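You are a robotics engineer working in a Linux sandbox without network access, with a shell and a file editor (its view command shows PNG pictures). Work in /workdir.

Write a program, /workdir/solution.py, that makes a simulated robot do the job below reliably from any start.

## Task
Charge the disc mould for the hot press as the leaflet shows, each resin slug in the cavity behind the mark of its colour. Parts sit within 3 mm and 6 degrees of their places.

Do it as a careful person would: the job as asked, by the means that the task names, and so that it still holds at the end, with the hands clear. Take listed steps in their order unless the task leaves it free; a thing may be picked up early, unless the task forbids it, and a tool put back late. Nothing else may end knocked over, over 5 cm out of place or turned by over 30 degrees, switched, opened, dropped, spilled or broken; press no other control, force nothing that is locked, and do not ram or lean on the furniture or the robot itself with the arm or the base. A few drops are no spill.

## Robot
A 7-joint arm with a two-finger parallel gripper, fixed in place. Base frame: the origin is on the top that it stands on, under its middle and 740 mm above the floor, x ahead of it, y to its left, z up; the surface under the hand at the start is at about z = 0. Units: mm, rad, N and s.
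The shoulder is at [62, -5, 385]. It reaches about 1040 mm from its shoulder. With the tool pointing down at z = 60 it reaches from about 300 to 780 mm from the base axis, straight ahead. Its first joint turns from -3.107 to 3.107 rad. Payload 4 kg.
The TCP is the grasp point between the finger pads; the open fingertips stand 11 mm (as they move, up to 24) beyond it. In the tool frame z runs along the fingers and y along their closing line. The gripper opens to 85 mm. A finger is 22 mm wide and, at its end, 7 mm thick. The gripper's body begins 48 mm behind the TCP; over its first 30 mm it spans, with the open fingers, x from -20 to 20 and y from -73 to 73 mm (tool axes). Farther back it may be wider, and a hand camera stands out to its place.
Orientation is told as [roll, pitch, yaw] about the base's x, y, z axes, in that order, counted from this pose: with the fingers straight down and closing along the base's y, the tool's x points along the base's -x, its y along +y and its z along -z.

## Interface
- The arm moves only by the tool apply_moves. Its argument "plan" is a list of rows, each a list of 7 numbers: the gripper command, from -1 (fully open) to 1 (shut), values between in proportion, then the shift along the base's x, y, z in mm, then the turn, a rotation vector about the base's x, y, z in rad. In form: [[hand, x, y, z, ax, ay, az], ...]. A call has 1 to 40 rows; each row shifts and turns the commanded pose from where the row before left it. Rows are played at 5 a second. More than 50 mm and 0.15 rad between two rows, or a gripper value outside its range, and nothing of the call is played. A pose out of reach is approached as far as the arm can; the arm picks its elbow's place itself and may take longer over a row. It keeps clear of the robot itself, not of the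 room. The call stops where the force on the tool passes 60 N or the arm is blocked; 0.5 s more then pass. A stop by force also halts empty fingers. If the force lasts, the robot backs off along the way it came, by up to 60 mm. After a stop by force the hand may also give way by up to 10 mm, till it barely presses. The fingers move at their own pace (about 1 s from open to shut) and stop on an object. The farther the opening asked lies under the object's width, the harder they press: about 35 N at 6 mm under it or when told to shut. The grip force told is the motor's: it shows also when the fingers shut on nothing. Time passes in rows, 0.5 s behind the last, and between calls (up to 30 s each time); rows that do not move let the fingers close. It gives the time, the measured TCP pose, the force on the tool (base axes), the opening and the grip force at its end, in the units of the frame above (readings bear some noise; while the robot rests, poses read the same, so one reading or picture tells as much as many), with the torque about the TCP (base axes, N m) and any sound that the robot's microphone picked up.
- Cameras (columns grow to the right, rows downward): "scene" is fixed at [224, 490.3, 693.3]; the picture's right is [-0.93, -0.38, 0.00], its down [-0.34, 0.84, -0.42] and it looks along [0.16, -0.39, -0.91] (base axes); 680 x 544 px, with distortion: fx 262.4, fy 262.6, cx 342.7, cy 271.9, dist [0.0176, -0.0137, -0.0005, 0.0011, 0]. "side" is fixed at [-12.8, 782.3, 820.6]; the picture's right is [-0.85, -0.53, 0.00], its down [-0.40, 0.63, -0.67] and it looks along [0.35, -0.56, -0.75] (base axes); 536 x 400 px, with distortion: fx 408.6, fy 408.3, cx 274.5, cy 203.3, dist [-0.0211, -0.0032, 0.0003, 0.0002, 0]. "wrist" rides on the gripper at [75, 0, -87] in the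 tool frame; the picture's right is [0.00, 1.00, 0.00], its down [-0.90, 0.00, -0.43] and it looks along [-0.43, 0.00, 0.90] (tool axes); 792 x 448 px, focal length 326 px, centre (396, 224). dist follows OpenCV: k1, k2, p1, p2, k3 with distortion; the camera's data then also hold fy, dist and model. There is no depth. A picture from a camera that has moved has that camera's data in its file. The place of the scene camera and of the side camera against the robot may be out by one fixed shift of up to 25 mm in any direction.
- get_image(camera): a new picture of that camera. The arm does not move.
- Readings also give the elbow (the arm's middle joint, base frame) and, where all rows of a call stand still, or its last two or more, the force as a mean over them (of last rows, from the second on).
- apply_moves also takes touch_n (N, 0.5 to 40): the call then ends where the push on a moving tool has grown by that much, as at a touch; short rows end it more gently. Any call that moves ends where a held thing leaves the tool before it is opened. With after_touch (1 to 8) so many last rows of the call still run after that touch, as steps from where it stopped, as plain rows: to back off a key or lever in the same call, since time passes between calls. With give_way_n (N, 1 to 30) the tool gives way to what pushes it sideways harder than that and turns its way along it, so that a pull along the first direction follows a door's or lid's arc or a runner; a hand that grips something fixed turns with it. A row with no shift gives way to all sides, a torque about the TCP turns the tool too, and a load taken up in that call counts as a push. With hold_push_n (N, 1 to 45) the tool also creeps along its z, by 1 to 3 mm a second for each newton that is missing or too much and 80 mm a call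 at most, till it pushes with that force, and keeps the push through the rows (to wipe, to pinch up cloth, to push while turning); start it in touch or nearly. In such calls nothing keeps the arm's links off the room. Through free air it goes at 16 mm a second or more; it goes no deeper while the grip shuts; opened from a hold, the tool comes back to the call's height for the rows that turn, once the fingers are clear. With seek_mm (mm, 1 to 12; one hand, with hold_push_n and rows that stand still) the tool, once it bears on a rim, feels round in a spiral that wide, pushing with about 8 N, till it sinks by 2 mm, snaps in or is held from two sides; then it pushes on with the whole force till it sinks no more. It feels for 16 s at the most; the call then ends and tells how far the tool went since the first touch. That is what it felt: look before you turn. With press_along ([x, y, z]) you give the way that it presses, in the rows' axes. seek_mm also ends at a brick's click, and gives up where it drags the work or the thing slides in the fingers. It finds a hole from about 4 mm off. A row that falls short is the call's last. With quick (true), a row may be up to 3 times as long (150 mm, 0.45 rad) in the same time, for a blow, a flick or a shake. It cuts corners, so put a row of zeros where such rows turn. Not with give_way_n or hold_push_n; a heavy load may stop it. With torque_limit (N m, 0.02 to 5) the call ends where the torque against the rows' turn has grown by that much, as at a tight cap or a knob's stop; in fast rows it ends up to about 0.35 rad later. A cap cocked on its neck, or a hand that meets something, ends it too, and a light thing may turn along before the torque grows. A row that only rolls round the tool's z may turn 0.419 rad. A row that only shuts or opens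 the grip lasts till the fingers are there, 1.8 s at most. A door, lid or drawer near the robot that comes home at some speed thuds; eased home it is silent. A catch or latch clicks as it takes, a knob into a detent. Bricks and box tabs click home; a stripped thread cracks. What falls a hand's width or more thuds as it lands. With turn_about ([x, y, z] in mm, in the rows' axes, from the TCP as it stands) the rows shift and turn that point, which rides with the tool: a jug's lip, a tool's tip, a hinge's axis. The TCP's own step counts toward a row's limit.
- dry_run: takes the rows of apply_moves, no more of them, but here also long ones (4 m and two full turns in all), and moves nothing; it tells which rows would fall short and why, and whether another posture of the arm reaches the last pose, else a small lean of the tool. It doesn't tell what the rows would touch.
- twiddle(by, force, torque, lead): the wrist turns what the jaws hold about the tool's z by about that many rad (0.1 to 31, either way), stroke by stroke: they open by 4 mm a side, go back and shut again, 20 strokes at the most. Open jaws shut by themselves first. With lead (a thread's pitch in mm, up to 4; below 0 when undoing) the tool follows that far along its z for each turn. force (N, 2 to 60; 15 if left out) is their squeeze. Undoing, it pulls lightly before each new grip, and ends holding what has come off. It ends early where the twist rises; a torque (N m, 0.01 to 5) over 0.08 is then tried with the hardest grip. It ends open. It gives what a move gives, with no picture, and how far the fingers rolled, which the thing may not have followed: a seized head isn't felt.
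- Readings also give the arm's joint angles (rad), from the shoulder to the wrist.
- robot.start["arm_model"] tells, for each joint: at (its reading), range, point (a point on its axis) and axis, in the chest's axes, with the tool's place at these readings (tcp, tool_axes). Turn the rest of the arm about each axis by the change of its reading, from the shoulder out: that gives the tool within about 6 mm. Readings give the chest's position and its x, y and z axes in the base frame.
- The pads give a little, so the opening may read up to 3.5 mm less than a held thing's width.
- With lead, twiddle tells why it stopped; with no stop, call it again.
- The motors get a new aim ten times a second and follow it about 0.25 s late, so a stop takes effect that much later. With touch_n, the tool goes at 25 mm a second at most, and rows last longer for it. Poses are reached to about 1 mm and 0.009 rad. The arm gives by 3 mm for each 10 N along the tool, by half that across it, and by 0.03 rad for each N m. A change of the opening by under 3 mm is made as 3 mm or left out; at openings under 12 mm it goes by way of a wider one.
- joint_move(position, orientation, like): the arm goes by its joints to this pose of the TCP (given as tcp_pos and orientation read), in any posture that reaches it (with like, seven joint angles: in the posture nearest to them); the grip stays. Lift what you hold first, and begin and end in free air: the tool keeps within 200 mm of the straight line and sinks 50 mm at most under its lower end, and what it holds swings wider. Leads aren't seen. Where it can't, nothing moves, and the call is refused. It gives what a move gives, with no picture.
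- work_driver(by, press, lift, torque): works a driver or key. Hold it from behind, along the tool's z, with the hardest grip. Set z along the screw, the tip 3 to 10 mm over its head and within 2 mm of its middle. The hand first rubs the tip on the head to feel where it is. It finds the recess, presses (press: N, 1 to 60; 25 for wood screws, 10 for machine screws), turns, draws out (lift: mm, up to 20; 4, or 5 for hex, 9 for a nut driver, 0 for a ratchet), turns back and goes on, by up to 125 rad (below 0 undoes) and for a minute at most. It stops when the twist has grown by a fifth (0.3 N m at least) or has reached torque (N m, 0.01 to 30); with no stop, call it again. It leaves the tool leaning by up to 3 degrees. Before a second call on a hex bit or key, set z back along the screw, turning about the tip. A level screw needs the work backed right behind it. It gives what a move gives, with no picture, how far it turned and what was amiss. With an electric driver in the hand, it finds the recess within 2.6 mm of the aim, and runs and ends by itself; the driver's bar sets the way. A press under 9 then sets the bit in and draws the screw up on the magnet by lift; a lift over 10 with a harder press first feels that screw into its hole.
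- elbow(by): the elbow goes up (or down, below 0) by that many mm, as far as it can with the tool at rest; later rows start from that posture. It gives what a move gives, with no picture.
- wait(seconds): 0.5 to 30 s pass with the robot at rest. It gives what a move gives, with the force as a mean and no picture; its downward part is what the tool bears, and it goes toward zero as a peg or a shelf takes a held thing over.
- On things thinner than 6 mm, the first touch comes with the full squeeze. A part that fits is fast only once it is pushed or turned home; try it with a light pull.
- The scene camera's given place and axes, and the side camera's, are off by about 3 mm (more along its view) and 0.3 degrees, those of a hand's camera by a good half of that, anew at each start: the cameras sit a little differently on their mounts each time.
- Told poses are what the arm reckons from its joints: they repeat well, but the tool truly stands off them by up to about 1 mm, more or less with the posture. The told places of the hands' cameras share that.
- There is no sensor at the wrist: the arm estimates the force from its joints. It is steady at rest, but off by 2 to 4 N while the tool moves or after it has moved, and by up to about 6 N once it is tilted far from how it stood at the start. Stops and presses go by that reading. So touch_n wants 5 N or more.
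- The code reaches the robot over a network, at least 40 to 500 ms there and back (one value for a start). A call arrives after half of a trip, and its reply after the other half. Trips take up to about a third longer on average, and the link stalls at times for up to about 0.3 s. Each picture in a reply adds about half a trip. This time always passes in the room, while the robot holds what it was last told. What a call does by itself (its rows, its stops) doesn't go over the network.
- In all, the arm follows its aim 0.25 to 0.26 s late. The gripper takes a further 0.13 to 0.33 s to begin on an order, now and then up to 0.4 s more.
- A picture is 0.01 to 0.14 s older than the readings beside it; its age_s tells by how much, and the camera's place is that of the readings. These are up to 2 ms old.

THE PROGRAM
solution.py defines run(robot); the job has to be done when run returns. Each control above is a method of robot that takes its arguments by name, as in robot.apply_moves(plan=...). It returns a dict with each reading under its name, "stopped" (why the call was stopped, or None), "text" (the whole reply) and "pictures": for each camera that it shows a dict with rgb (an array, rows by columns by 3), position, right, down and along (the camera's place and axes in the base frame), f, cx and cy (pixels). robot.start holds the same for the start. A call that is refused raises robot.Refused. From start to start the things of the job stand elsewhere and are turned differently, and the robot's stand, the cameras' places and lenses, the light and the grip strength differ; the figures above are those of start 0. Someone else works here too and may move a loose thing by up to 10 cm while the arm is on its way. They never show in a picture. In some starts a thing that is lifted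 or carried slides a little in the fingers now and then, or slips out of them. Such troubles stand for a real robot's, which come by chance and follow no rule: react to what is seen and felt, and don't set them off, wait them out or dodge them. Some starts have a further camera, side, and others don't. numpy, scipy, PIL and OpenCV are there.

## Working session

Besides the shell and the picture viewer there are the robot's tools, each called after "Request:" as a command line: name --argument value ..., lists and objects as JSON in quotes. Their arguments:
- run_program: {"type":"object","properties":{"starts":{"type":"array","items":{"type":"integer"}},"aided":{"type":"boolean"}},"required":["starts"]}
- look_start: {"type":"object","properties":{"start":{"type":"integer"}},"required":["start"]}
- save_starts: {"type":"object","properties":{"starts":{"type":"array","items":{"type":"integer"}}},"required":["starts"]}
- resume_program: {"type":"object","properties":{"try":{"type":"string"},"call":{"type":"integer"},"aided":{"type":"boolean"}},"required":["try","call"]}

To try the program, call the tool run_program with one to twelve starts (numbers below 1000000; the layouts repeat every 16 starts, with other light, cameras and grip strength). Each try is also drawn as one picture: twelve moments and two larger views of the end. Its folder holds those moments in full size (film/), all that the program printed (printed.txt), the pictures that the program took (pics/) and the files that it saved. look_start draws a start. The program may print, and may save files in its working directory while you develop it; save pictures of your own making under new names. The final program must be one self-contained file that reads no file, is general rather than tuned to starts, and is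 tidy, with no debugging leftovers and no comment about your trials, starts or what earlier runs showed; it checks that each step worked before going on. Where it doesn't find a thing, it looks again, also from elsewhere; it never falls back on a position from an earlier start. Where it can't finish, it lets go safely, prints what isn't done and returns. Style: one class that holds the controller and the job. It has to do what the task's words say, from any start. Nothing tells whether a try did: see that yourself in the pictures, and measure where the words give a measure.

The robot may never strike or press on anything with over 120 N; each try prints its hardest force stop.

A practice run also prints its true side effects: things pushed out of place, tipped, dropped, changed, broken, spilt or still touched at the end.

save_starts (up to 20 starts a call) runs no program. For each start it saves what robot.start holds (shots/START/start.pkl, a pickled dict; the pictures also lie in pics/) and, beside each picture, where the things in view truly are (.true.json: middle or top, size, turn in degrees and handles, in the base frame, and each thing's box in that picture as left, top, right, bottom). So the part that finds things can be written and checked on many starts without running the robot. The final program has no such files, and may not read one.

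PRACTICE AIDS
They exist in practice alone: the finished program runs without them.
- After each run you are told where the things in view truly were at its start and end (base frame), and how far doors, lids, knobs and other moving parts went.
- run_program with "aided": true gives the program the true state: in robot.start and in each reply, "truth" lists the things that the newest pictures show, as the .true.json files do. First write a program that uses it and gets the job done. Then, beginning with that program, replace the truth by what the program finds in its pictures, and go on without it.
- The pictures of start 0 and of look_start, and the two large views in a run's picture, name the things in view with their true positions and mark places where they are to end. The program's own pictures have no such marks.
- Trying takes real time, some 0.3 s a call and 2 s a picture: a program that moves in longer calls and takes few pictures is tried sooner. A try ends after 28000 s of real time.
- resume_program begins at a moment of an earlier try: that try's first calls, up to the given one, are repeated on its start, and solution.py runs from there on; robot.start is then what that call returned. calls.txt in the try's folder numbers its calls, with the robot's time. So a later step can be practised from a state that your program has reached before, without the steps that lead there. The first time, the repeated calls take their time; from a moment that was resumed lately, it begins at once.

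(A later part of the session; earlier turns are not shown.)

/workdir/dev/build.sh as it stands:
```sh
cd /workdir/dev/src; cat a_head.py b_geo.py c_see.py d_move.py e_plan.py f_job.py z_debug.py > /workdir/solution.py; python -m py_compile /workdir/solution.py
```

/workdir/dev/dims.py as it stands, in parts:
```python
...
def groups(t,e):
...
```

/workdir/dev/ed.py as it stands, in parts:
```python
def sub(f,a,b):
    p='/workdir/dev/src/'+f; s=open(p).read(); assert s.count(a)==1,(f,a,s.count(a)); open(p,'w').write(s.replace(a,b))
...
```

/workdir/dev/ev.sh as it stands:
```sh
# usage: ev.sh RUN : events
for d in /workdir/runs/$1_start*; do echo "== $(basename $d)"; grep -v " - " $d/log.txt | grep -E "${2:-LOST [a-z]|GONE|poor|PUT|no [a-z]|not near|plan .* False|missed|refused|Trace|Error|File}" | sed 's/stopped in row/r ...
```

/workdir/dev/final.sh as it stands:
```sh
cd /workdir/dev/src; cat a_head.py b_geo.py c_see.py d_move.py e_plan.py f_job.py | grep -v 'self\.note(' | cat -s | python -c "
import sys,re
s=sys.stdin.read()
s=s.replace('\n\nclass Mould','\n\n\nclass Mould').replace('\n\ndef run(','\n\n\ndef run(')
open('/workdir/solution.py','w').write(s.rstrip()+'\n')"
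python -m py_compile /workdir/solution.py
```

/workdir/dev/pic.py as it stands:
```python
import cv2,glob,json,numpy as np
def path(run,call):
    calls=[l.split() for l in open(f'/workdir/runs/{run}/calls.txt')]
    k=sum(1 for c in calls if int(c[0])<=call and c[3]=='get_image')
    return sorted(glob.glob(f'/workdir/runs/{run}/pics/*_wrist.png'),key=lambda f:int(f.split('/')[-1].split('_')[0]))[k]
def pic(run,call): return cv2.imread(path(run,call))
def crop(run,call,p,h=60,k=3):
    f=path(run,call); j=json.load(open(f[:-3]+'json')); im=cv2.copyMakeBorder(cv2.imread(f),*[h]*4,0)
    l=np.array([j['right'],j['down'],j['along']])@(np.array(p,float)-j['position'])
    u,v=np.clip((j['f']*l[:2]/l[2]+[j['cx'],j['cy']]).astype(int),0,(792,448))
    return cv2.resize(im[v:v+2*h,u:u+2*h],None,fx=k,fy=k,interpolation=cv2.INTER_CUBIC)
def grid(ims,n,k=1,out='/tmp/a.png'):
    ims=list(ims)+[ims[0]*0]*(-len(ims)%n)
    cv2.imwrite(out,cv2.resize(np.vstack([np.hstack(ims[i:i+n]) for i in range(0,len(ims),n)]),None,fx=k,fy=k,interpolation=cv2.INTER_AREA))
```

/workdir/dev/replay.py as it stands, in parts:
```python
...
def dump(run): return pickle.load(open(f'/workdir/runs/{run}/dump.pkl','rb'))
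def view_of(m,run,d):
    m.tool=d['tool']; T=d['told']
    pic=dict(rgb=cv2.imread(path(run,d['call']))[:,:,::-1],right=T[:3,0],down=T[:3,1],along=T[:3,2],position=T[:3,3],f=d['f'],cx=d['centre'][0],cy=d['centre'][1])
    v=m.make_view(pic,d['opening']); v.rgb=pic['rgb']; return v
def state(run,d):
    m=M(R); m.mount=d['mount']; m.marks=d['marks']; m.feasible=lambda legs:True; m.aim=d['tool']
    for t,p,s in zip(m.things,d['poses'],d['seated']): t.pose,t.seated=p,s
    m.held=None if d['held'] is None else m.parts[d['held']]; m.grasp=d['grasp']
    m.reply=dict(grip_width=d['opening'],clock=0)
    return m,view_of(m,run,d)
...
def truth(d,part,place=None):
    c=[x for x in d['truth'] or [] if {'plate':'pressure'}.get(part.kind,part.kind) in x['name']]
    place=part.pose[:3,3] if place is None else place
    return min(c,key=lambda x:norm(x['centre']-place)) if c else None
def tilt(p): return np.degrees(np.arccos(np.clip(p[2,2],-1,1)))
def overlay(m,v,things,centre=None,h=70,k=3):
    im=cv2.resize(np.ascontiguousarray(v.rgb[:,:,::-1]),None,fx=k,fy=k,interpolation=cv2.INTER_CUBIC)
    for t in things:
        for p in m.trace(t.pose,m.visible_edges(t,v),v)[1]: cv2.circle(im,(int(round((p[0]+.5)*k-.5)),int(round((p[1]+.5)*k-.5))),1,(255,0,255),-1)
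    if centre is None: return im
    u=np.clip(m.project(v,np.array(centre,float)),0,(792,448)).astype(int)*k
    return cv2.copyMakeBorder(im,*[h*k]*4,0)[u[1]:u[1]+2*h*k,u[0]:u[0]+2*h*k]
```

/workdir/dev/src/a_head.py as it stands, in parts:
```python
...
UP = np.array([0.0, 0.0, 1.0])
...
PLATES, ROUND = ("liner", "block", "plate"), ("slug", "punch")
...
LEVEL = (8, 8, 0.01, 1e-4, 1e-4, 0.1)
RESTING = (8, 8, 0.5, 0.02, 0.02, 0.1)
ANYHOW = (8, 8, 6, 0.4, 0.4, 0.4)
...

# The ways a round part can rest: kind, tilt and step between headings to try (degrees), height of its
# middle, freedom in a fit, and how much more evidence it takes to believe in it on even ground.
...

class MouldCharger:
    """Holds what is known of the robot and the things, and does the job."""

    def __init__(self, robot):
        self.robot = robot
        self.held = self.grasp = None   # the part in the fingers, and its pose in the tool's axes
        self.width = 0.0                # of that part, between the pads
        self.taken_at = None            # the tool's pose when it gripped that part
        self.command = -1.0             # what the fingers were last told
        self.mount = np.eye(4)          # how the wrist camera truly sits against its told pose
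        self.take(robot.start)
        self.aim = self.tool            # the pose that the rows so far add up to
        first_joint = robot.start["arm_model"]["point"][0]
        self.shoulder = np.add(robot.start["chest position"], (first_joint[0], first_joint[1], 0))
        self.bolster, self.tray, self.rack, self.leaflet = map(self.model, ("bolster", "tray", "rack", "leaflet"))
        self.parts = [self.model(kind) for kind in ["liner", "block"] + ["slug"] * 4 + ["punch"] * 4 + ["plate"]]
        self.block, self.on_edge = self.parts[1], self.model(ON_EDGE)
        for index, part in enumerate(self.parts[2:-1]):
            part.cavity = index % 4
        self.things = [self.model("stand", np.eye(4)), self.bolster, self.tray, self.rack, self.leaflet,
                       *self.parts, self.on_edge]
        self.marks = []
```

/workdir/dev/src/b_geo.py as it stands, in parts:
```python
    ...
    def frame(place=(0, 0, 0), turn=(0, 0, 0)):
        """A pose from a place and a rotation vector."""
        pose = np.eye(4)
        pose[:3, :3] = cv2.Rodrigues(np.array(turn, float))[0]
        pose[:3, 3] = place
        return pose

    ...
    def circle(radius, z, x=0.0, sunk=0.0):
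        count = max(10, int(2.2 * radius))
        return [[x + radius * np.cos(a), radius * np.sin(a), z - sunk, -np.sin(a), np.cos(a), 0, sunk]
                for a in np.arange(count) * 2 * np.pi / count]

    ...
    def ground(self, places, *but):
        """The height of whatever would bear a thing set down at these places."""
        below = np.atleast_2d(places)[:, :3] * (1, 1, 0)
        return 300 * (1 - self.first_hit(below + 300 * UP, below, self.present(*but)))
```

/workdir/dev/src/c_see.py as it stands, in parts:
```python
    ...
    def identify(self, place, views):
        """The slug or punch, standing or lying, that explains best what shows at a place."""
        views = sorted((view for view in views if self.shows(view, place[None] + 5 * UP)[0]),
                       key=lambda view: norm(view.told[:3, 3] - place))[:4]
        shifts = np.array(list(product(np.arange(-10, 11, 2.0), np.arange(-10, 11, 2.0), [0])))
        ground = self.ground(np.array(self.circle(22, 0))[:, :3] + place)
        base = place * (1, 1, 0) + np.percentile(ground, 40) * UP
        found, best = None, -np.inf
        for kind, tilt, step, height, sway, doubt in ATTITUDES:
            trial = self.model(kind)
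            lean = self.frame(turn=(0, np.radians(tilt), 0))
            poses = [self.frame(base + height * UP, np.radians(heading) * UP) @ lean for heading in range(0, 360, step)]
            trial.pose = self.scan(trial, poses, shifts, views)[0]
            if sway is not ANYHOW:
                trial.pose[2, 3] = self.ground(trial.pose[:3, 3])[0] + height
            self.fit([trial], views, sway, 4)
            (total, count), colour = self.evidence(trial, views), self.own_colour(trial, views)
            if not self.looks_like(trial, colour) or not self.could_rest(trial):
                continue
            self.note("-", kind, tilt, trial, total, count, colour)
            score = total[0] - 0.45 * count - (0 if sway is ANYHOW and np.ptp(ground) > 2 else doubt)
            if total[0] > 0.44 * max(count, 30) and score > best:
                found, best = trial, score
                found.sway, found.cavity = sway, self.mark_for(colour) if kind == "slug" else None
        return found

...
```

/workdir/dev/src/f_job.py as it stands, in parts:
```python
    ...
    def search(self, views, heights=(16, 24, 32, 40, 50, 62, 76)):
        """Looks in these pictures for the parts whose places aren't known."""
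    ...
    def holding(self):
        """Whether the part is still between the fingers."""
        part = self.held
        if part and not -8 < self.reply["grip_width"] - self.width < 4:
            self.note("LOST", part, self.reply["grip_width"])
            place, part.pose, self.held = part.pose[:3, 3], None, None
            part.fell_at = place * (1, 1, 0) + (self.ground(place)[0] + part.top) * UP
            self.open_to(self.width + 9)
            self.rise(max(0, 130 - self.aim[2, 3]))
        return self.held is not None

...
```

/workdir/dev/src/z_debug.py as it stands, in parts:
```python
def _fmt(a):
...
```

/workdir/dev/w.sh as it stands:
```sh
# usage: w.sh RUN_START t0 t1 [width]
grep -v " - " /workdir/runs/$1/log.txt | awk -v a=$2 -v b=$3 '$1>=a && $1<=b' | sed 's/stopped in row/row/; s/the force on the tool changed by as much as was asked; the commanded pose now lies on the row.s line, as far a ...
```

Request:
run_program --starts '[128,130,106,133]' --aided true

```text
start 128: the program ran to its end; ended at 684 s after 513 calls; force stops 0; side effects: none; picture: runs/031_start128/film.png
truly, at the start (base frame, mm): mould bolster middle [330.0, 200.0, 46.0], turned -90.0 degrees; brass liner plate middle [220.0, -98.0, 21.0], turned -76.0 degrees; cavity block middle [304.0, -76.0, 33.0], turned -76.0 degrees; pressure plate middle [388.0, -54.0, 25.0], turned -76.0 degrees; yellow resin slug middle [309.0, 447.0, 16.0], turned -90.0 degrees; mould punch middle [394.0, 639.0, 16.0], turned -27.0 degrees; black resin slug middle [309.0, 579.0, 16.0], turned -90.0 degrees; mould punch middle [381.0, 513.0, 23.0], turned -90.0 degrees; green resin slug middle [309.0, 381.0, 16.0], turned -90.0 degrees; mould punch middle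 [381.0, 447.0, 23.0], turned -90.0 degrees; blue resin slug middle [322.0, 528.0, 16.0], turned 129.0 degrees; mould punch middle [381.0, 381.0, 23.0], turned -90.0 degrees; disc mould leaflet middle [563.0, 186.0, 133.0], turned -90.0 degrees; plate board middle [304.0, -76.0, 10.0], turned -76.0 degrees
truly, at the end (base frame, mm): mould bolster middle [330.0, 200.0, 46.0], turned -90.0 degrees; brass liner plate middle [329.0, 201.0, 20.0], turned 90.0 degrees; cavity block middle [330.0, 200.0, 34.0], turned 90.0 degrees; pressure plate middle [330.0, 201.0, 72.0], turned 90.0 degrees; yellow resin slug middle [330.0, 260.0, 29.0], turned -74.0 degrees; mould punch middle [330.0, 140.0, 52.0], turned -80.0 degrees; black resin slug middle [330.0, 220.0, 29.0], turned -103.0 degrees; mould punch middle [330.0, 261.0, 52.0], turned -68.0 degrees; green resin slug middle [330.0, 180.0, 29.0], turned -118.0 degrees; mould punch middle [330.0, 180.0, 52.0], turned -79.0 degrees; blue resin slug middle [331.0, 140.0, 29.0], turned 141.0 degrees; mould punch middle [330.0, 220.0, 52.0], turned -59.0 degrees; disc mould leaflet middle [563.0, 186.0, 133.0], turned -90.0 degrees; plate board middle [304.0, -76.0, 10.0], turned -76.0 degrees; charge board middle [345.0, 480.0, 4.0], turned -90.0 degrees
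The mould is charged.
clock 683.6 calls 513 cpu 59

start 130: the program ran to its end; ended at 777 s after 502 calls; force stops 0; side effects: none; picture: runs/031_start130/film.png
truly, at the start (base frame, mm): mould bolster middle [330.0, 200.0, 46.0], turned -90.0 degrees; brass liner plate middle [208.0, -93.0, 21.0], turned -84.0 degrees; cavity block middle [295.0, -84.0, 33.0], turned -84.0 degrees; pressure plate middle [381.0, -75.0, 25.0], turned -84.0 degrees; yellow resin slug middle [309.0, 447.0, 16.0], turned -90.0 degrees; mould punch middle [370.0, 624.0, 19.0], turned -84.0 degrees; black resin slug middle [309.0, 579.0, 16.0], turned -90.0 degrees; mould punch middle [381.0, 513.0, 23.0], turned -90.0 degrees; green resin slug middle [309.0, 381.0, 16.0], turned -90.0 degrees; mould punch middle [381.0, 447.0, 23.0], turned -90.0 degrees; blue resin slug middle [296.0, 511.0, 16.0], turned -76.0 degrees; mould punch middle [504.0, 675.0, 15.0], turned 67.0 degrees; disc mould leaflet middle [556.0, 176.0, 133.0], turned -93.0 degrees; charge board middle [345.0, 480.0, 4.0], turned -90.0 degrees
truly, at the end (base frame, mm): mould bolster middle [330.0, 200.0, 46.0], turned -90.0 degrees; brass liner plate middle [330.0, 200.0, 20.0], turned 90.0 degrees; cavity block middle [330.0, 200.0, 34.0], turned 90.0 degrees; pressure plate middle [330.0, 201.0, 72.0], turned 90.0 degrees; yellow resin slug middle [330.0, 261.0, 29.0], turned -56.0 degrees; mould punch middle [330.0, 141.0, 52.0], turned -68.0 degrees; black resin slug middle [330.0, 221.0, 29.0], turned -118.0 degrees; mould punch middle [331.0, 220.0, 52.0], turned -73.0 degrees; green resin slug middle [330.0, 181.0, 29.0], turned -116.0 degrees; mould punch middle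 [331.0, 260.0, 52.0], turned -53.0 degrees; blue resin slug middle [331.0, 140.0, 29.0], turned -59.0 degrees; mould punch middle [330.0, 181.0, 52.0], turned -115.0 degrees; disc mould leaflet middle [556.0, 176.0, 133.0], turned -93.0 degrees; plate board middle [295.0, -84.0, 10.0], turned -84.0 degrees; charge board middle [345.0, 480.0, 4.0], turned -90.0 degrees
The mould is charged.
clock 777.1 calls 502 cpu 59

start 106: the program ran to its end; ended at 701 s after 491 calls; force stops 0; side effects: none; picture: runs/031_start106/film.png
truly, at the start (base frame, mm): mould bolster middle [280.0, 200.0, 46.0], turned -90.0 degrees; brass liner plate middle [200.0, -62.0, 21.0], turned -88.0 degrees; cavity block middle [287.0, -58.0, 33.0], turned -88.0 degrees; pressure plate middle [374.0, -55.0, 25.0], turned -88.0 degrees; yellow resin slug middle [259.0, 447.0, 16.0], turned -90.0 degrees; mould punch middle [365.0, 629.0, 15.0], turned -126.0 degrees; black resin slug middle [261.0, 618.0, 13.0], turned 127.0 degrees; mould punch middle [352.0, 500.0, 23.0], turned -146.0 degrees; green resin slug middle [259.0, 381.0, 16.0], turned -90.0 degrees; mould punch middle [331.0, 447.0, 23.0], turned -90.0 degrees; blue resin slug middle [261.0, 526.0, 16.0], turned 77.0 degrees; mould punch middle [331.0, 381.0, 23.0], turned -90.0 degrees; disc mould leaflet middle [531.0, 180.0, 133.0], turned -91.0 degrees; plate board middle [287.0, -58.0, 10.0], turned -88.0 degrees
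truly, at the end (base frame, mm): mould bolster middle [280.0, 200.0, 46.0], turned -90.0 degrees; brass liner plate middle [280.0, 201.0, 20.0], turned 90.0 degrees; cavity block middle [280.0, 201.0, 34.0], turned 90.0 degrees; pressure plate middle [280.0, 201.0, 72.0], turned 90.0 degrees; yellow resin slug middle [280.0, 260.0, 29.0], turned -69.0 degrees; mould punch middle [280.0, 141.0, 52.0], turned 180.0 degrees; black resin slug middle [280.0, 220.0, 29.0], turned 31.0 degrees; mould punch middle [280.0, 181.0, 52.0], turned -84.0 degrees; green resin slug middle [280.0, 180.0, 29.0], turned -98.0 degrees; mould punch middle [280.0, 260.0, 52.0], turned -58.0 degrees; blue resin slug middle [281.0, 141.0, 29.0], turned 89.0 degrees; mould punch middle [280.0, 221.0, 52.0], turned -26.0 degrees; disc mould leaflet middle [531.0, 180.0, 133.0], turned -91.0 degrees; plate board middle [287.0, -58.0, 10.0], turned -88.0 degrees; charge board middle [295.0, 480.0, 4.0], turned -90.0 degrees
The mould is charged.
clock 700.8 calls 491 cpu 58

start 133: the program ran to its end; ended at 674 s after 484 calls; force stops 0; side effects: none; picture: runs/031_start133/film.png
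truly, at the start (base frame, mm): mould bolster middle [330.0, 150.0, 46.0], turned -90.0 degrees; brass liner plate middle [231.0, -101.0, 21.0], turned -100.0 degrees; cavity block middle [317.0, -115.0, 33.0], turned -100.0 degrees; pressure plate middle [403.0, -130.0, 25.0], turned -100.0 degrees; yellow resin slug middle [309.0, 397.0, 16.0], turned -90.0 degrees; mould punch middle [426.0, 576.0, 16.0], turned -49.0 degrees; black resin slug middle [318.0, 559.0, 16.0], turned 145.0 degrees; mould punch middle [381.0, 463.0, 23.0], turned -90.0 degrees; green resin slug middle [309.0, 331.0, 16.0], turned -90.0 degrees; mould punch middle [381.0, 397.0, 23.0], turned -90.0 degrees; blue resin slug middle [305.0, 446.0, 16.0], turned -19.0 degrees; mould punch middle [553.0, 447.0, 15.0], turned -12.0 degrees; disc mould leaflet middle [575.0, 139.0, 133.0], turned -90.0 degrees; plate board middle [317.0, -115.0, 10.0], turned -100.0 degrees
truly, at the end (base frame, mm): mould bolster middle [330.0, 150.0, 46.0], turned -90.0 degrees; brass liner plate middle [330.0, 150.0, 20.0], turned 90.0 degrees; cavity block middle [330.0, 150.0, 34.0], turned 90.0 degrees; pressure plate middle [330.0, 151.0, 72.0], turned 90.0 degrees; yellow resin slug middle [330.0, 210.0, 29.0], turned -63.0 degrees; mould punch middle [329.0, 91.0, 52.0], turned -39.0 degrees; black resin slug middle [330.0, 171.0, 29.0], turned 117.0 degrees; mould punch middle [330.0, 170.0, 52.0], turned -82.0 degrees; green resin slug middle [329.0, 130.0, 29.0], turned -125.0 degrees; mould punch middle [330.0, 210.0, 52.0], turned -58.0 degrees; blue resin slug middle [330.0, 91.0, 29.0], turned 1.0 degrees; mould punch middle [330.0, 130.0, 52.0], turned 30.0 degrees; disc mould leaflet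 middle [575.0, 139.0, 133.0], turned -90.0 degrees; plate board middle [317.0, -115.0, 10.0], turned -100.0 degrees; charge board middle [345.0, 430.0, 4.0], turned -90.0 degrees
The mould is charged.
clock 674.4 calls 484 cpu 54
```

```bash
cd /workdir && sh dev/ev.sh 031 "LOST [a-z]|GONE|PUT|no [a-z]|not near|plan .* False|missed|refused|Trace|Error|left the tool|dry " 150 12; python - <<'EOF'
import glob,re,numpy as np
for run in ('025','031'):
    E=[];tries=[]
    for f in sorted(glob.glob(f'/workdir/runs/{run}_start*/log.txt')):
        for l in open(f):
            m=re.search(r'in hand (slug|punch).*\] ([\d.]+) \| err \[([^\]]*)\]',l)
            if m: E.append([float(m[2])]+[float(x) for x in m[3].split()])
    if E:
        E=np.array(E); print(run,len(E),'match min/med',E[:,0].min(),np.median(E[:,0]),'xy err med/max',np.median(np.hypot(E[:,1],E[:,2])).round(2),np.hypot(E[:,1],E[:,2]).max().round(2),'z',np.abs(E[:,3]).max())
    L=[l for f in glob.glob(f'/workdir/runs/{run}_start*/log.txt') for l in open(f)]
    n=len(glob.glob(f'/workdir/runs/{run}_start*'))
    print(run,{k:round(sum(k in l for l in L)/n,1) for k in (' lowered ',' align ',' gripped ',' skim ')})
    M=np.array([[float(x) for x in m.groups()] for l in L for m in [re.search(r'mould \[\[([-\d.]+)\] (\d+)\] block',l)] if m])
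    s=M[:,0]/np.maximum(M[:,1],1); print('  block views: count pct',np.percentile(M[:,1],[0,10,50]),'share pct',np.percentile(s[M[:,1]>=25],[0,5,50]).round(2))
EOF
```

```text
== 031_start106
 120.3 #63 missed [1.06 -2.16 -0.61 -0.008 0.058 -0.003] [0.81 1.02 -0.27 1.88 0.60 0.92 0.040]
 448.1 #310 stopped row 17: the held thing left the tool; the commanded pose is now the measured one [188.4 250.2 63.9] [0.20 6.20 0.50]
 448.1 #310 LOST punch1@[188.6 249.9 38.0] y16.8 t0.5 0.000
 582.1 #409 no room
 582.1 #409 PUT BACK punch3@[188.4 230.9 39.0] y-134.6 t3.2
== 031_start128
 340.0 #239 stopped row 18: the held thing left the tool; the commanded pose is now the measured one [216.7 348.9 48.9] [-0.30 0.60 1.30]
 340.0 #239 LOST slug3@[217.0 348.8 26.3] y13.1 t0.3 0.000
 525.4 #391 plan punch False 1.40 T[15.3 0.000 10.0] tilt 90 [1.06 687.9 32.8 0.080 -0.13 0.56] [1.34 544.7 32.1 -0.000 -0.000 0.23]
 558.3 #417 plan punch False 2.80 T[14.4 0.000 15.2] tilt 70 [1.36 605.8 33.1 -0.038 0.20 0.19] [1.41 288.2 38.1 -0.14 -0.88 -0.043]
== 031_start130
 513.5 #340 stopped row 2: the held thing left the tool; the commanded pose is now the measured one [501.5 669.1 56.9] [0.80 0.50 -1.00]
 513.5 #340 LOST punch2@[504.1 674.4 33.0] y-0.0 t0.0 0.000
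 620.9 #407 no room
 620.9 #407 PUT BACK punch3@[239.2 231.7 39.6] y-67.8 t12.2
== 031_start133
 517.3 #365 plan punch False 1.10 T[15.3 0.000 10.0] tilt 90 [1.02 645.5 32.7 -0.032 -0.14 -0.22] [0.94 492.5 40.1 -0.000 0.000 -0.15]
 548.0 #391 plan punch False 4.80 T[11.7 0.000 19.9] tilt 50 [0.91 670.0 37.7 0.053 0.59 -0.090] [0.93 267.5 42.9 0.10 -0.87 0.12]
025 {' lowered ': 11.1, ' align ': 25.5, ' gripped ': 13.0, ' skim ': 0.0}Traceback (most recent call last):
  File "<stdin>", line 14, in <module>
IndexError: too many indices for array: array is 1-dimensional, but 2 were indexed
```

```bash
cd /workdir && python - <<'EOF'
import glob,re,numpy as np
for run in ('031',):
    L=[l for f in glob.glob(f'/workdir/runs/{run}_start*/log.txt') for l in open(f)]
    E=np.array([[float(m[2])]+[float(x) for x in m[3].split()] for l in L for m in [re.search(r'in hand (slug|punch).*\] ([\d.]+) \| err \[([^\]]*)\]',l)] if m])
    print(run,len(E),'match min/med',E[:,0].min(),np.median(E[:,0]),'xy err med/max',np.median(np.hypot(E[:,1],E[:,2])).round(2),np.hypot(E[:,1],E[:,2]).max().round(2),'z',np.abs(E[:,3]).max())
    print({k:round(sum(k in l for l in L)/4,1) for k in (' lowered ',' align ',' gripped ',' skim ')})
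    M=np.array([[float(x) for x in m.groups()] for l in L for m in [re.search(r'mould \[\[([-\d.]+)\] (\d+)\]',l)] if m])
    s=M[:,0]/np.maximum(M[:,1],1); print('mould views: count pct',np.percentile(M[:,1],[0,10,50]),'share pct',np.percentile(s[M[:,1]>=25],[0,5,50]).round(2))
EOF
sh dev/w.sh 031_start106 560 625 170 | grep -v "skim\|mould\|searched" | head -16; echo; sh dev/w.sh 031_start130 598 660 170 | grep -v "skim\|mould\|searched"| head -16; echo;  sh dev/w.sh 031_start128 340 350 170 | head -5; sh dev/w.sh 031_start106 448 460 170 | head -4
```

```text
031 90 match min/med 0.2 0.77 xy err med/max 0.67 9.12 z 17.1
{' lowered ': 11.5, ' align ': 27.5, ' gripped ': 13.2, ' skim ': 18.8}
mould views: count pct [ 54.   64.5 137. ] share pct [0.64 0.71 0.87]
 564.5 #399 approach punch3@[366.3 630.4 15.6] y-141.4 t6.2 0.71
 567.1 #402 approach punch3@[366.7 631.6 18.7] y-145.2 t7.8 0.68
 572.5 #405 gripped 33.6 29.9 [0.44 -0.28 0.34 0.003 0.002 -0.000] [2.30 4.30 0.50]
 582.1 #409 in hand punch3@[188.4 230.9 39.0] y-134.6 t3.2 [-0.092 0.45 -0.51 -0.000 -0.050 -0.000] 0.44 | err [1.38 2.86 4.02] tilt 6
 582.1 #409 no room
 582.1 #409 PUT BACK punch3@[188.4 230.9 39.0] y-134.6 t3.2
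 592.8 #411 stopped row 8: TOUCH [366.4 629.8 44.1] [0.40 4.60 3.60]
 592.8 #411 set down punch3@[367.2 632.0 19.0] y-144.7 t5.3 [0.54 0.42 0.14 0.003 0.001 0.006]
 602.1 #420 located punch3@[367.7 631.7 17.9] y-140.6 t5.9 | err [2.70 1.71 2.90] tilt 0
 602.1 #421 plan punch True 2.81 T[-2.13 0.000 25.2] tilt -8 [1.18 684.4 43.0 -0.14 -0.048 1.18] [0.68 295.1 77.2 -0.088 0.11 0.68]
 609.2 #425 approach punch3@[368.4 630.7 14.4] y-140.5 t7.5 0.75
 611.7 #428 approach punch3@[368.3 630.4 14.6] y-136.4 t8.6 0.73
 616.0 #431 gripped 33.9 29.7 [-0.11 0.58 0.32 0.001 -0.000 -0.002] [-0.90 3.60 2.20]

 600.4 #399 approach punch3@[369.1 621.1 17.3] y95.2 t30.5 0.86
 605.3 #402 gripped 33.6 35.9 [-0.027 0.14 -0.33 0.000 -0.002 -0.005] [-0.90 -0.20 -0.60]
 620.9 #407 in hand punch3@[239.2 231.7 39.6] y-67.8 t12.2 [0.27 -0.63 -0.91 -0.000 0.000 -0.000] 0.86 | err [0.21 3.69 -1.40] tilt 0
 620.9 #407 no room
 620.9 #407 PUT BACK punch3@[239.2 231.7 39.6] y-67.8 t12.2
 637.2 #410 set down punch3@[368.4 621.5 18.3] y95.1 t30.6 [-0.13 0.44 -0.33 -0.003 -0.003 -0.005]
 648.2 #419 located punch3@[369.0 628.3 15.0] y0.0 t0.0 | err [0.021 3.30 -4.00] tilt 20
 648.2 #420 plan punch True 1.47 T[0.000 0.000 25.3] tilt -0 [1.11 700.1 40.3 -0.000 0.000 0.091] [0.48 304.9 77.4 -0.000 0.000 1.01]
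 653.0 #424 approach punch3@[368.3 627.0 15.0] y0.0 t0.0 0.68
 655.8 #427 approach punch3@[367.8 627.1 15.0] y0.1 t0.0 0.48

 340.0 #239 stopped row 18: the held thing left the tool [216.7 348.9 48.9] [-0.30 0.60 1.30]
 340.0 #239 LOST slug3@[217.0 348.8 26.3] y13.1 t0.3 0.000
 348.9 #247 searched [slug3@[228.4 388.8 8.00] y-0.0 t0.0 punch0@[381.3 513.0 23.0] y0.0 t0.0 punch1@[381.4 380.9 23.0] y0.1 t0.0 punch2@[381.5 446.9 23.0] y-0.1 t0.0 pun
 348.9 #247 located slug3@[228.4 388.8 8.00] y-0.0 t0.0 | err [0.44 -0.24 0.000] tilt 0
 348.9 #248 plan slug True 3.85 T[-2.74 0.000 23.5] tilt -8 [1.16 469.5 31.5 0.002 0.14 -0.018] [0.56 342.4 52.5 -0.074 0.12 0.56]
 448.1 #310 stopped row 17: the held thing left the tool [188.4 250.2 63.9] [0.20 6.20 0.50]
 448.1 #310 LOST punch1@[188.6 249.9 38.0] y16.8 t0.5 0.000
 457.1 #318 searched [punch1@[198.2 272.9 15.0] y0.0 t0.0 punch2@[352.9 500.8 23.0] y-0.2 t0.0 punch3@[367.2 629.2 15.0] y0.1 t0.0]
 457.1 #318 located punch1@[198.2 272.9 15.0] y0.0 t0.0 | err [0.17 -0.15 -0.000] tilt 0
```

```bash
cd /workdir && python - <<'EOF'
import glob,re,numpy as np
for f in sorted(glob.glob('/workdir/runs/031_start*/log.txt')):
    for l in open(f):
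        m=re.search(r'in hand (slug|punch).*\] ([\d.]+) \| err \[([^\]]*)\] tilt (\d+)',l)
        if m:
            e=np.array(m[3].split(),float)
            if np.hypot(*e[:2])>1.8 or abs(e[2])>2.5 or float(m[2])<0.5: print(f[22:26],l.strip()[:165])
for run in ('025','031'):
    L=[l for f in glob.glob(f'/workdir/runs/{run}_start*/log.txt') for l in open(f)]
    for k in ('slug','punch'):
        v=np.array([[float(m[1]),float(m[2])] for l in L for m in [re.search(r'in hand '+k+r'\d@\[\S+ \S+ (\S+)\].*?\] (-?[\d.]+)( \||$)',l.strip())] if m])
        print(run,k,len(v),np.percentile(v[:,1],[0,10,50]).round(2))
EOF
```

```text
t106 525.9 #369 in hand punch2@[188.5 239.5 38.7] y-90.0 t9.6 [0.052 0.41 -1.00 -0.000 -0.000 -0.000] 0.49 | err [-0.48 -2.46 -2.29] tilt 5
t106 532.6 #372 in hand punch2@[281.7 179.7 70.9] y-75.2 t0.3 [0.32 -0.003 0.000 -0.000 -0.000 -0.000] 0.51 | err [-0.30 -2.33 -2.12] tilt 5
t106 534.8 #375 in hand punch2@[280.7 179.5 70.9] y-75.2 t0.3 [0.034 -0.002 -0.000 -0.000 -0.000 -0.000] 0.51 | err [-0.32 -2.49 -2.08] tilt 5
t106 582.1 #409 in hand punch3@[188.4 230.9 39.0] y-134.6 t3.2 [-0.092 0.45 -0.51 -0.000 -0.050 -0.000] 0.44 | err [1.38 2.86 4.02] tilt 6
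t106 626.4 #435 in hand punch3@[187.1 201.1 38.5] y165.9 t3.7 [0.63 -0.68 -0.12 0.000 0.100 -0.000] 0.48 | err [0.072 0.12 0.48] tilt 6
t130 620.9 #407 in hand punch3@[239.2 231.7 39.6] y-67.8 t12.2 [0.27 -0.63 -0.91 -0.000 0.000 -0.000] 0.86 | err [0.21 3.69 -1.40] tilt 0
t130 671.8 #434 in hand punch3@[236.9 201.4 33.2] y16.1 t0.2 [-0.24 -0.38 4.50 -0.000 0.000 0.000] 0.21 | err [-1.10 1.36 -8.80] tilt 20
t130 677.0 #437 in hand punch3@[331.2 142.5 66.6] y15.8 t11.3 [2.19 0.28 4.91 -0.000 0.20 0.000] 0.62 | err [-0.79 3.47 -13.4] tilt 20
t130 683.6 #441 in hand punch3@[239.8 203.0 32.7] y15.8 t11.3 [-0.12 0.14 -0.000 0.000 0.000 -0.000] 0.20 | err [-0.22 4.02 -13.3] tilt 20
t130 688.6 #444 in hand punch3@[331.7 144.3 67.9] y15.7 t11.7 [3.54 -0.44 2.34 -0.000 0.20 0.000] 0.51 | err [-0.27 4.30 -16.1] tilt 29
t130 694.5 #448 in hand punch3@[238.9 129.9 38.0] y12.6 t34.6 [-13.7 0.65 -0.23 0.000 -0.80 -0.000] 0.43 | err [-1.09 -9.05 -14.0] tilt 30
t130 702.5 #451 in hand punch3@[331.6 140.9 70.9] y15.9 t0.2 [0.002 -0.030 0.000 -0.000 0.000 -0.000] 0.37 | err [0.62 -0.058 -17.1] tilt 6
t130 705.0 #454 in hand punch3@[329.9 139.7 71.1] y15.9 t0.2 [0.087 -0.14 0.000 -0.000 -0.000 -0.000] 0.33 | err [-0.11 -0.27 -16.9] tilt 6
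t133 567.5 #405 in hand punch3@[343.9 430.6 38.2] y59.6 t1.3 [-1.91 -0.46 1.99 -0.000 0.050 -0.000] 0.94 | err [-0.12 0.56 -3.83] tilt 0
025 slug 74 [0.52 0.66 0.76]
025 punch 92 [0.55 0.66 0.8 ]
031 slug 38 [0.52 0.65 0.79]
031 punch 52 [0.2  0.44 0.76]
```

```bash
cd /workdir && grep -c "no room" runs/02[345]_start*/log.txt | grep -v ":0"; grep -h "located punch\|approach punch" runs/031_start130/log.txt | sed -n '10,16p' | cut -c1-110; grep -h "located punch\|approach punch" runs/031_start106/log.txt | sed -n '10,16p' | cut -c1-110; cd dev; python - <<'EOF'
from replay import *
import replay
M.note=lambda *a:None
ims=[]
for run,c,idx in (('031_start130',399,9),('031_start130',427,9),('031_start106',402,9)):
    D=dump(run); k=[d['call'] for d in D].index(c); ds=D[k-3:k+1]
    m,_=state(run,D[k+1] if False else ds[-1]); p=m.parts[idx]; V=[view_of(m,run,d) for d in ds]
    t=truth(ds[0],p); print(run,[d['caller'] for d in ds],t['centre'],t['tilt'],t['yaw'],replay._fmt(p))
    ims+=[overlay(m,v,[p],p.pose[:3,3],h,k2) for v,h,k2 in zip(V,(40,40,40,60),(3,3,3,2))]
grid(ims,4,1.2)
EOF
```

```text
runs/023_start100/log.txt:2
runs/023_start98/log.txt:1
runs/024_start108/log.txt:1
runs/025_start117/log.txt:1
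 522.7 #348 located punch2@[514.8 676.8 15.0] y-0.0 t0.0 | err [-0.17 0.80 0.000] tilt 0
 532.9 #353 approach punch2@[515.0 675.8 15.0] y-0.0 t0.0 0.63
 535.8 #356 approach punch2@[514.6 677.0 15.0] y-0.1 t0.0 0.61
 593.0 #391 located punch3@[370.4 623.5 17.2] y93.6 t20.2 | err [0.37 -0.52 -1.77] tilt 20
 597.7 #396 approach punch3@[369.3 622.9 14.2] y93.4 t20.1 0.97
 600.4 #399 approach punch3@[369.1 621.1 17.3] y95.2 t30.5 0.86
 648.2 #419 located punch3@[369.0 628.3 15.0] y0.0 t0.0 | err [0.021 3.30 -4.00] tilt 20
 505.1 #354 located punch2@[353.4 500.4 23.0] y-140.5 t4.9 | err [1.41 0.42 0.006] tilt 0
 510.1 #359 approach punch2@[351.5 499.4 19.1] y-136.5 t1.2 0.91
 512.8 #362 approach punch2@[350.8 498.5 19.5] y-133.8 t5.1 0.86
 559.0 #394 located punch3@[366.2 630.5 15.5] y-134.6 t5.4 | err [1.25 1.47 0.46] tilt 0
 564.5 #399 approach punch3@[366.3 630.4 15.6] y-141.4 t6.2 0.71
 567.1 #402 approach punch3@[366.7 631.6 18.7] y-145.2 t7.8 0.68
 602.1 #420 located punch3@[367.7 631.7 17.9] y-140.6 t5.9 | err [2.70 1.71 2.90] tilt 0
031_start130 ['inspect', 'inspect', 'pick', 'pick'] [370.0, 624.0, 19.0] 20 -84.0 punch3@[369.3 622.9 14.2] y93.4 t20.1
031_start130 ['inspect', 'inspect', 'pick', 'pick'] [369.0, 625.0, 19.0] 20 -84.0 punch3@[368.3 627.0 15.0] y0.0 t0.0
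031_start106 ['inspect', 'inspect', 'pick', 'pick'] [365.0, 629.0, 15.0] 0 -126.0 punch3@[366.3 630.4 15.6] y-141.4 t6.2
```

View /tmp/a.png

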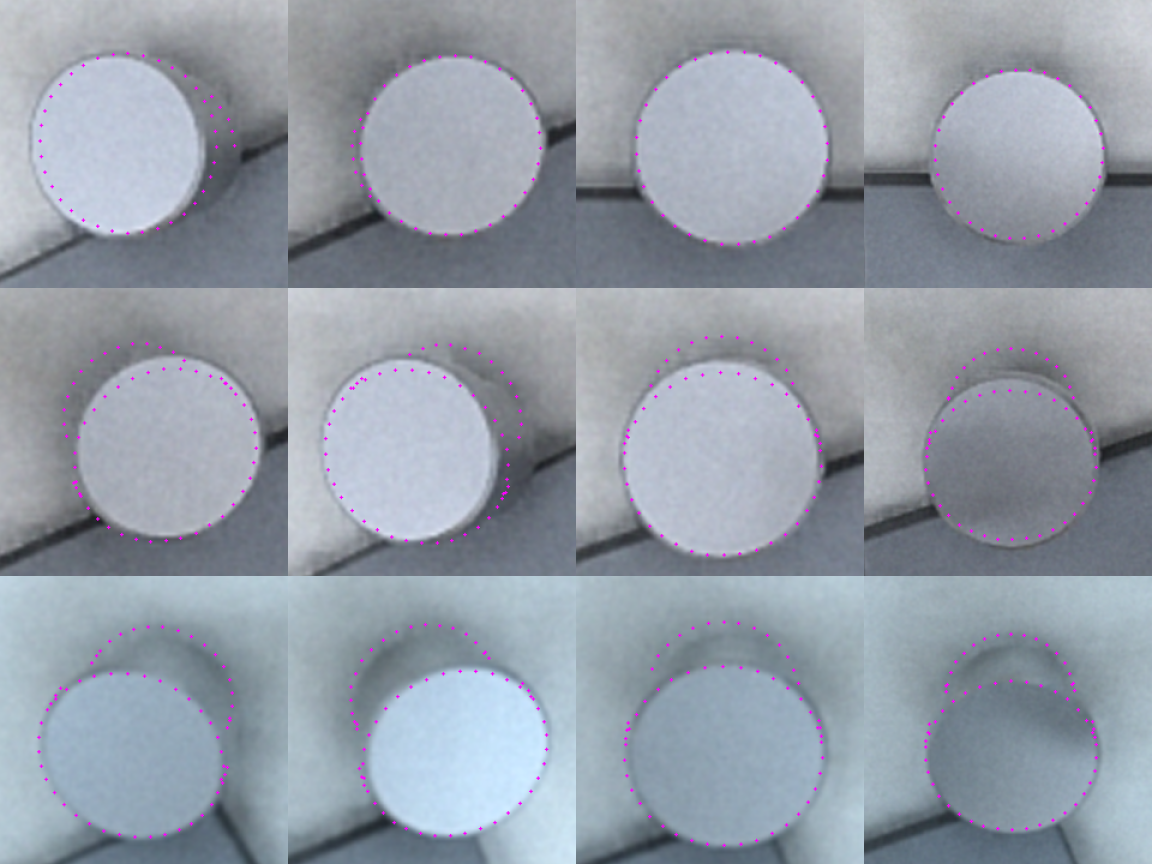

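```bash
cd /workdir/dev; cat > ident3.py <<'EOF'
from replay import *
import replay
from multiprocessing import Pool
fmt=replay._fmt
def job(a):
    run,k=a; D=dump(run); ds=D[k:k+2]; out=[]
    try: m,_=state(run,ds[-1])
    except Exception as e: return []
    V=[view_of(m,run,d) for d in ds]; mid=np.mean([d['tool'][:3,3] for d in ds],0)
    for p in m.parts:
        if p.kind in ROUND and p.pose is not None and not p.seated and norm((p.pose[:3,3]-mid)[:2])<110:
            t=truth(ds[-1],p)
            if t is None or norm(t['centre']-p.pose[:3,3])>12: continue
            if np.ptp(m.ground(np.array(m.circle(22,0))[:,:3]+p.pose[:3,3],p))<2: continue
            old,p.pose=p.pose,None; log=[]; M.note=lambda s,*a:log.append(' '.join(map(fmt,a)))
            f=m.identify(old[:3,3],V); p.pose=old
            bad=f is None or norm(f.pose[:3,3]-t['centre'])>3 or min(abs(tilt(f.pose)-t['tilt']),abs(180-tilt(f.pose)-t['tilt']) if p.kind=='slug' else 99)>4.5
            out.append((bad,run,ds[-1]['call'],t['centre'],t['tilt'],f and fmt(f),log))
    return out
jobs=[]
for f in sorted(glob.glob('/workdir/runs/*/dump.pkl')):
    run=f.split('/')[-2]
    if int(run[:3])<14 or run[:3] in ('029','030'): continue
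    D=dump(run)
    if len(D)<40 or not D[0].get('truth'): continue
    jobs+=[(run,k) for k in range(len(D)-2) if [d['caller'] for d in D[k:k+3]]==['inspect','inspect','pick']]
with Pool(4) as P: res=sum(P.map(job,jobs),[])
print(len(jobs),len(res),sum(r[0] for r in res))
for r in res:
    if r[0]:
        print(*r[1:6])
        if len(sys.argv)>1 and r[1][:3]=='031': print('\n'.join('      '+l[:110] for l in r[6] if ('punch 0' in l or 'punch 15' in l)))
EOF
nproc; time OMP_NUM_THREADS=1 python ident3.py v 2>&1 | tail -50 | cut -c1-150
```

```text
2
280 74 23
014_start36 146 [311.0, 573.0, 19.0] 21 punch@[312.0 574.6 16.7] y89.4 t15.6
014_start42 494 [365.0, 629.0, 15.0] 0 punch@[365.8 631.8 15.9] y-90.2 t7.1
015_start52 636 [311.0, 573.0, 19.0] 21 punch@[312.9 575.2 17.3] y137.9 t13.1
015_start52 662 [311.0, 573.0, 19.0] 21 punch@[310.5 576.9 15.0] y-0.0 t0.0
015_start52 695 [310.0, 574.0, 19.0] 21 punch@[312.4 575.0 17.0] y137.6 t14.1
015_start52 721 [308.0, 573.0, 19.0] 21 punch@[307.8 576.7 15.0] y-0.0 t0.0
015_start55 306 [349.0, 203.0, 8.0] 180 slug2@[349.5 202.4 9.39] y133.4 t5.5
015_start55 549 [361.0, 599.0, 23.0] 0 punch@[360.7 599.9 20.8] y-89.9 t7.5
015_start61 426 [406.0, 626.0, 19.0] 19 punch@[405.7 624.7 15.5] y89.8 t19.2
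021_start20 147 [311.0, 573.0, 19.0] 21 punch@[313.3 576.1 16.4] y132.8 t15.6
021_start20 728 [311.0, 573.0, 19.0] 21 punch@[311.2 575.2 17.8] y93.3 t16.3
021_start20 1607 [311.0, 573.0, 19.0] 21 punch@[311.3 574.7 18.0] y93.8 t15.5
021_start23 814 [361.0, 599.0, 23.0] 0 punch@[362.2 600.2 21.5] y-135.0 t9.4
021_start23 987 [360.0, 598.0, 23.0] 0 punch@[361.7 599.0 22.5] y-135.3 t10.7
022_start20 195 [311.0, 573.0, 19.0] 21 punch@[312.4 575.7 17.1] y135.6 t15.4
022_start20 639 [311.0, 573.0, 19.0] 21 punch@[312.2 574.8 17.5] y136.0 t14.8
022_start23 146 [361.0, 599.0, 23.0] 0 punch@[358.8 600.3 21.2] y-47.2 t9.5
031_start106 153 [365.0, 629.0, 15.0] 0 punch@[366.2 631.6 16.3] y-90.8 t9.7
      - punch 0 punch@[367.1 628.3 15.0] y0.0 t0.0 [70.7] 109 [0.85 0.88 0.94]
      - punch 15 punch@[366.2 631.6 16.3] y-90.8 t9.7 [79.2] 122 [0.84 0.88 0.93]
031_start106 354 [352.0, 500.0, 23.0] 0 punch@[353.6 500.8 23.4] y-137.7 t5.6
      - punch 0 punch@[352.7 500.0 23.0] y-0.0 t0.0 [91.2] 113 [0.88 0.90 0.94]
      - punch 15 punch@[353.6 500.8 23.4] y-137.7 t5.6 [95.7] 120 [0.88 0.90 0.94]
031_start106 394 [365.0, 629.0, 15.0] 0 punch@[367.0 630.8 15.7] y-133.4 t7.4
      - punch 0 punch@[365.7 629.4 15.0] y0.0 t0.0 [83.4] 115 [0.85 0.88 0.92]
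      - punch 15 punch@[367.0 630.8 15.7] y-133.4 t7.4 [91.3] 124 [0.85 0.87 0.92]
031_start106 420 [365.0, 630.0, 15.0] 0 punch@[368.0 631.7 17.9] y-137.4 t6.6
      - punch 0 punch@[365.8 629.7 15.0] y0.0 t0.0 [79.3] 115 [0.85 0.88 0.92]
      - punch 15 punch@[368.0 631.7 17.9] y-137.4 t6.6 [94.1] 123 [0.85 0.87 0.91]
031_start130 149 [370.0, 624.0, 19.0] 20 punch@[369.3 625.3 16.3] y43.1 t15.1
      - punch 0 punch@[370.9 627.9 15.0] y0.0 t0.0 [50.5] 93 [0.89 0.91 0.96]
      - punch 15 punch@[369.3 625.3 16.3] y43.1 t15.1 [62.3] 95 [0.90 0.92 0.96]
031_start130 419 [369.0, 625.0, 19.0] 20 punch@[369.0 628.3 15.0] y-0.0 t0.0
      - punch 0 punch@[369.0 628.3 15.0] y-0.0 t0.0 [72.4] 110 [0.86 0.89 0.93]
      - punch 15 punch@[367.6 625.3 16.5] y45.1 t14.8 [60.8] 88 [0.86 0.88 0.93]
real	0m28.214s
user	0m51.735s
sys	0m3.185s
```

```bash
cd /workdir/dev; python - <<'EOF'
from ed import sub
s=open('src/a_head.py').read(); a=s.index('# The ways a round part can rest'); b=s.index('class MouldCharger')
open('src/a_head.py','w').write(s[:a]+'''# The ways a round part can rest: kind, tilt and step between headings to try (degrees), height of its middle,
# freedom in a fit, and how much more evidence it takes to believe in it on even and on uneven ground.
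ATTITUDES = (("slug", 0, 360, 8, LEVEL, (0, 0)), ("punch", 0, 360, 15, LEVEL, (0, 0)),
             ("slug", 20, 15, 12.5, RESTING, (30, 3)), ("punch", 20, 15, 19, RESTING, (30, 0)),  # on a board's edge
             ("slug", 30, 45, 12, ANYHOW, (30, 6)), ("punch", 30, 45, 18, ANYHOW, (30, 12)),
             ("slug", 90, 15, 14.5, RESTING, (3, 3)), ("punch", 83, 15, 16, RESTING, (3, 3)),
             ("punch", 180, 360, 15, LEVEL, (8, 8)))


'''+s[b:])
sub('c_see.py','for kind, tilt, step, height, sway, doubt in ATTITUDES','for kind, tilt, step, height, sway, doubts in ATTITUDES')
sub('c_see.py','(0 if sway is ANYHOW and np.ptp(ground) > 2 else doubt)','doubts[int(np.ptp(ground) > 2)]')
EOF
sh build.sh; sed -i "s/'punch 15' in l/'punch 20' in l or 'punch 30' in l/" ident3.py; OMP_NUM_THREADS=1 python ident3.py v 2>&1 | tail -50 | cut -c1-150
```

```text
280 74 8
014_start36 527 [311.0, 573.0, 19.0] 21 punch@[313.9 573.6 18.8] y119.4 t19.4
014_start42 225 [261.0, 618.0, 13.0] 26 slug1@[261.5 619.0 12.8] y105.9 t20.2
015_start52 721 [308.0, 573.0, 19.0] 21 punch@[307.8 576.7 15.0] y-0.0 t0.0
015_start52 754 [307.0, 573.0, 19.0] 21 punch@[307.4 576.6 15.0] y-0.0 t0.0
015_start61 426 [406.0, 626.0, 19.0] 19 punch@[410.4 626.9 19.0] y148.8 t19.9
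016_start58 318 [261.0, 618.0, 13.0] 26 slug1@[260.8 618.1 12.7] y89.0 t20.9
031_start106 153 [261.0, 618.0, 13.0] 26 slug1@[262.1 618.3 12.7] y103.0 t20.2

031_start130 419 [369.0, 625.0, 19.0] 20 punch@[372.2 625.6 18.8] y132.4 t19.9
      - punch 0 punch@[369.0 628.3 15.0] y-0.0 t0.0 [72.4] 110 [0.86 0.89 0.93]
      - punch 20 punch@[372.2 625.6 18.8] y132.4 t19.9 [71.4] 104 [0.87 0.88 0.93]
      - punch 30 punch@[368.1 622.8 18.0] y95.1 t27.4 [68.5] 94 [0.86 0.88 0.92]
```

```bash
cd /workdir/dev; python - <<'EOF'
from ed import sub
sub('a_head.py','''             ("slug", 20, 15, 12.5, RESTING, (30, 3)), ("punch", 20, 15, 19, RESTING, (30, 0)),  # on a board's edge
''','''             ("slug", 24, 360, 13, RESTING, (30, 2)), ("punch", 20, 360, 19, RESTING, (30, 0)),  # on a board's edge
''')
sub('c_see.py','''        ground = self.ground(np.array(self.circle(22, 0))[:, :3] + place)
''','''        ring = np.array(self.circle(22, 0))[:, :3]
        ground = self.ground(ring + place)
        downhill = np.arctan2(*(-ground @ ring)[1::-1])
''')
sub('c_see.py','''            poses = [self.frame(base + height * UP, np.radians(heading) * UP) @ lean for heading in range(0, 360, step)]
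''','''            poses = [self.frame(base + height * UP, (downhill + np.radians(heading)) * UP) @ lean
                     for heading in range(0, 360, step)]
''')
EOF
sh build.sh; OMP_NUM_THREADS=1 python ident3.py v 2>&1 | tail -50 | cut -c1-150; sed 's/if np.ptp(m.ground.*<2: continue/if np.ptp(m.ground(np.array(m.circle(22,0))[:,:3]+p.pose[:3,3],p))>=2 or t["tilt"] in (0,180) and k%5: continue/' ident3.py > ident4.py;  OMP_NUM_THREADS=1 python ident4.py 2>&1 | tail -20 | cut -c1-150
```

```text
280 74 2
015_start61 426 [406.0, 626.0, 19.0] 19 punch@[406.1 628.7 15.0] y75.0 t0.0
021_start20 1622 [311.0, 573.0, 19.0] 21 punch@[310.7 577.6 15.0] y55.4 t0.0
280 61 0
```

```bash
cd /workdir/dev; python - <<'EOF'
from ed import sub
sub('f_job.py','''            place, part.pose, self.held = part.pose[:3, 3], None, None
''','''            print(f"The {part.kind} is not in the fingers; looking for it again.")
            place, part.pose, self.held = part.pose[:3, 3], None, None
''')
EOF
sh final.sh; awk 'length>120{print FNR": "length": "$0}' ../solution.py; wc -l ../solution.py; sh build.sh
```

```text
1566 ../solution.py
```

Request:
resume_program --try "026_start128" --call 96 --aided true

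```text
start 128: the program ran to its end; ended at 350 s after 97 calls; force stops 0; side effects: none; picture: runs/032_start128/film.png
truly, at the start (base frame, mm): mould bolster middle [330.0, 200.0, 46.0], turned -90.0 degrees; brass liner plate middle [220.0, -98.0, 21.0], turned -76.0 degrees; cavity block middle [304.0, -76.0, 33.0], turned -76.0 degrees; pressure plate middle [388.0, -54.0, 25.0], turned -76.0 degrees; yellow resin slug middle [309.0, 447.0, 16.0], turned -90.0 degrees; mould punch middle [394.0, 639.0, 16.0], turned -27.0 degrees; black resin slug middle [309.0, 579.0, 16.0], turned -90.0 degrees; mould punch middle [381.0, 513.0, 23.0], turned -90.0 degrees; green resin slug middle [309.0, 381.0, 16.0], turned -90.0 degrees; mould punch middle [381.0, 447.0, 23.0], turned -90.0 degrees; blue resin slug middle [322.0, 528.0, 16.0], turned 129.0 degrees; mould punch middle [381.0, 381.0, 23.0], turned -90.0 degrees; disc mould leaflet middle [563.0, 186.0, 133.0], turned -90.0 degrees; plate board middle [304.0, -76.0, 10.0], turned -76.0 degrees
truly, at the end (base frame, mm): mould bolster middle [330.0, 200.0, 46.0], turned -90.0 degrees; brass liner plate middle [330.0, 200.0, 20.0], turned 90.0 degrees; cavity block middle [330.0, 200.0, 34.0], turned 90.0 degrees; pressure plate middle [388.0, -54.0, 25.0], turned -76.0 degrees; yellow resin slug middle [309.0, 447.0, 16.0], turned -90.0 degrees; mould punch middle [394.0, 639.0, 16.0], turned -27.0 degrees; black resin slug middle [309.0, 579.0, 16.0], turned -90.0 degrees; mould punch middle [381.0, 513.0, 23.0], turned -90.0 degrees; green resin slug middle [309.0, 381.0, 16.0], turned -90.0 degrees; mould punch middle [381.0, 447.0, 23.0], turned -90.0 degrees; blue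 resin slug middle [322.0, 528.0, 16.0], turned 129.0 degrees; mould punch middle [381.0, 381.0, 23.0], turned -90.0 degrees; disc mould leaflet middle [563.0, 186.0, 133.0], turned -90.0 degrees; plate board middle [304.0, -76.0, 10.0], turned -76.0 degrees; charge board middle [345.0, 480.0, 4.0], turned -90.0 degrees
block True
clock 349.7 calls 97 cpu 81
```

```bash
cd /workdir; cut -c1-150 runs/032_start128/log.txt | grep "approach\|in hand\|located\|set down" | head -8
```

```text
 256.0 #46 approach block on edge@[253.3 -91.2 34.6] y103.8 t0.4 0.95
 258.5 #49 approach block on edge@[253.0 -91.0 34.4] y103.8 t0.2 0.90
 268.7 #56 in hand block on edge@[213.4 -100.3 105.8] y104.3 t48.9 [0.16 0.020 0.062 -0.000 -0.002 -0.001] 0.85 | err [1.39 -0.29 0.76] tilt 41
 273.7 #58 set down block on edge@[211.1 -100.3 44.8] y104.3 t49.2 [-0.88 -0.43 -1.67 0.001 0.009 -0.003]
 284.6 #67 located block@[210.3 -100.0 28.6] y104.1 t17.1 | err [0.32 -0.011 0.56] tilt 17
 308.9 #73 approach block@[210.2 -100.9 28.8] y104.1 t16.9 0.95
 311.4 #76 approach block@[210.2 -100.8 28.7] y104.1 t16.4 0.93
 326.4 #83 in hand block@[261.7 272.4 142.1] y-89.9 t0.4 [0.51 0.29 -0.098 0.008 0.001 -0.002] 0.85 | err [0.65 1.45 1.07] tilt 1
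```

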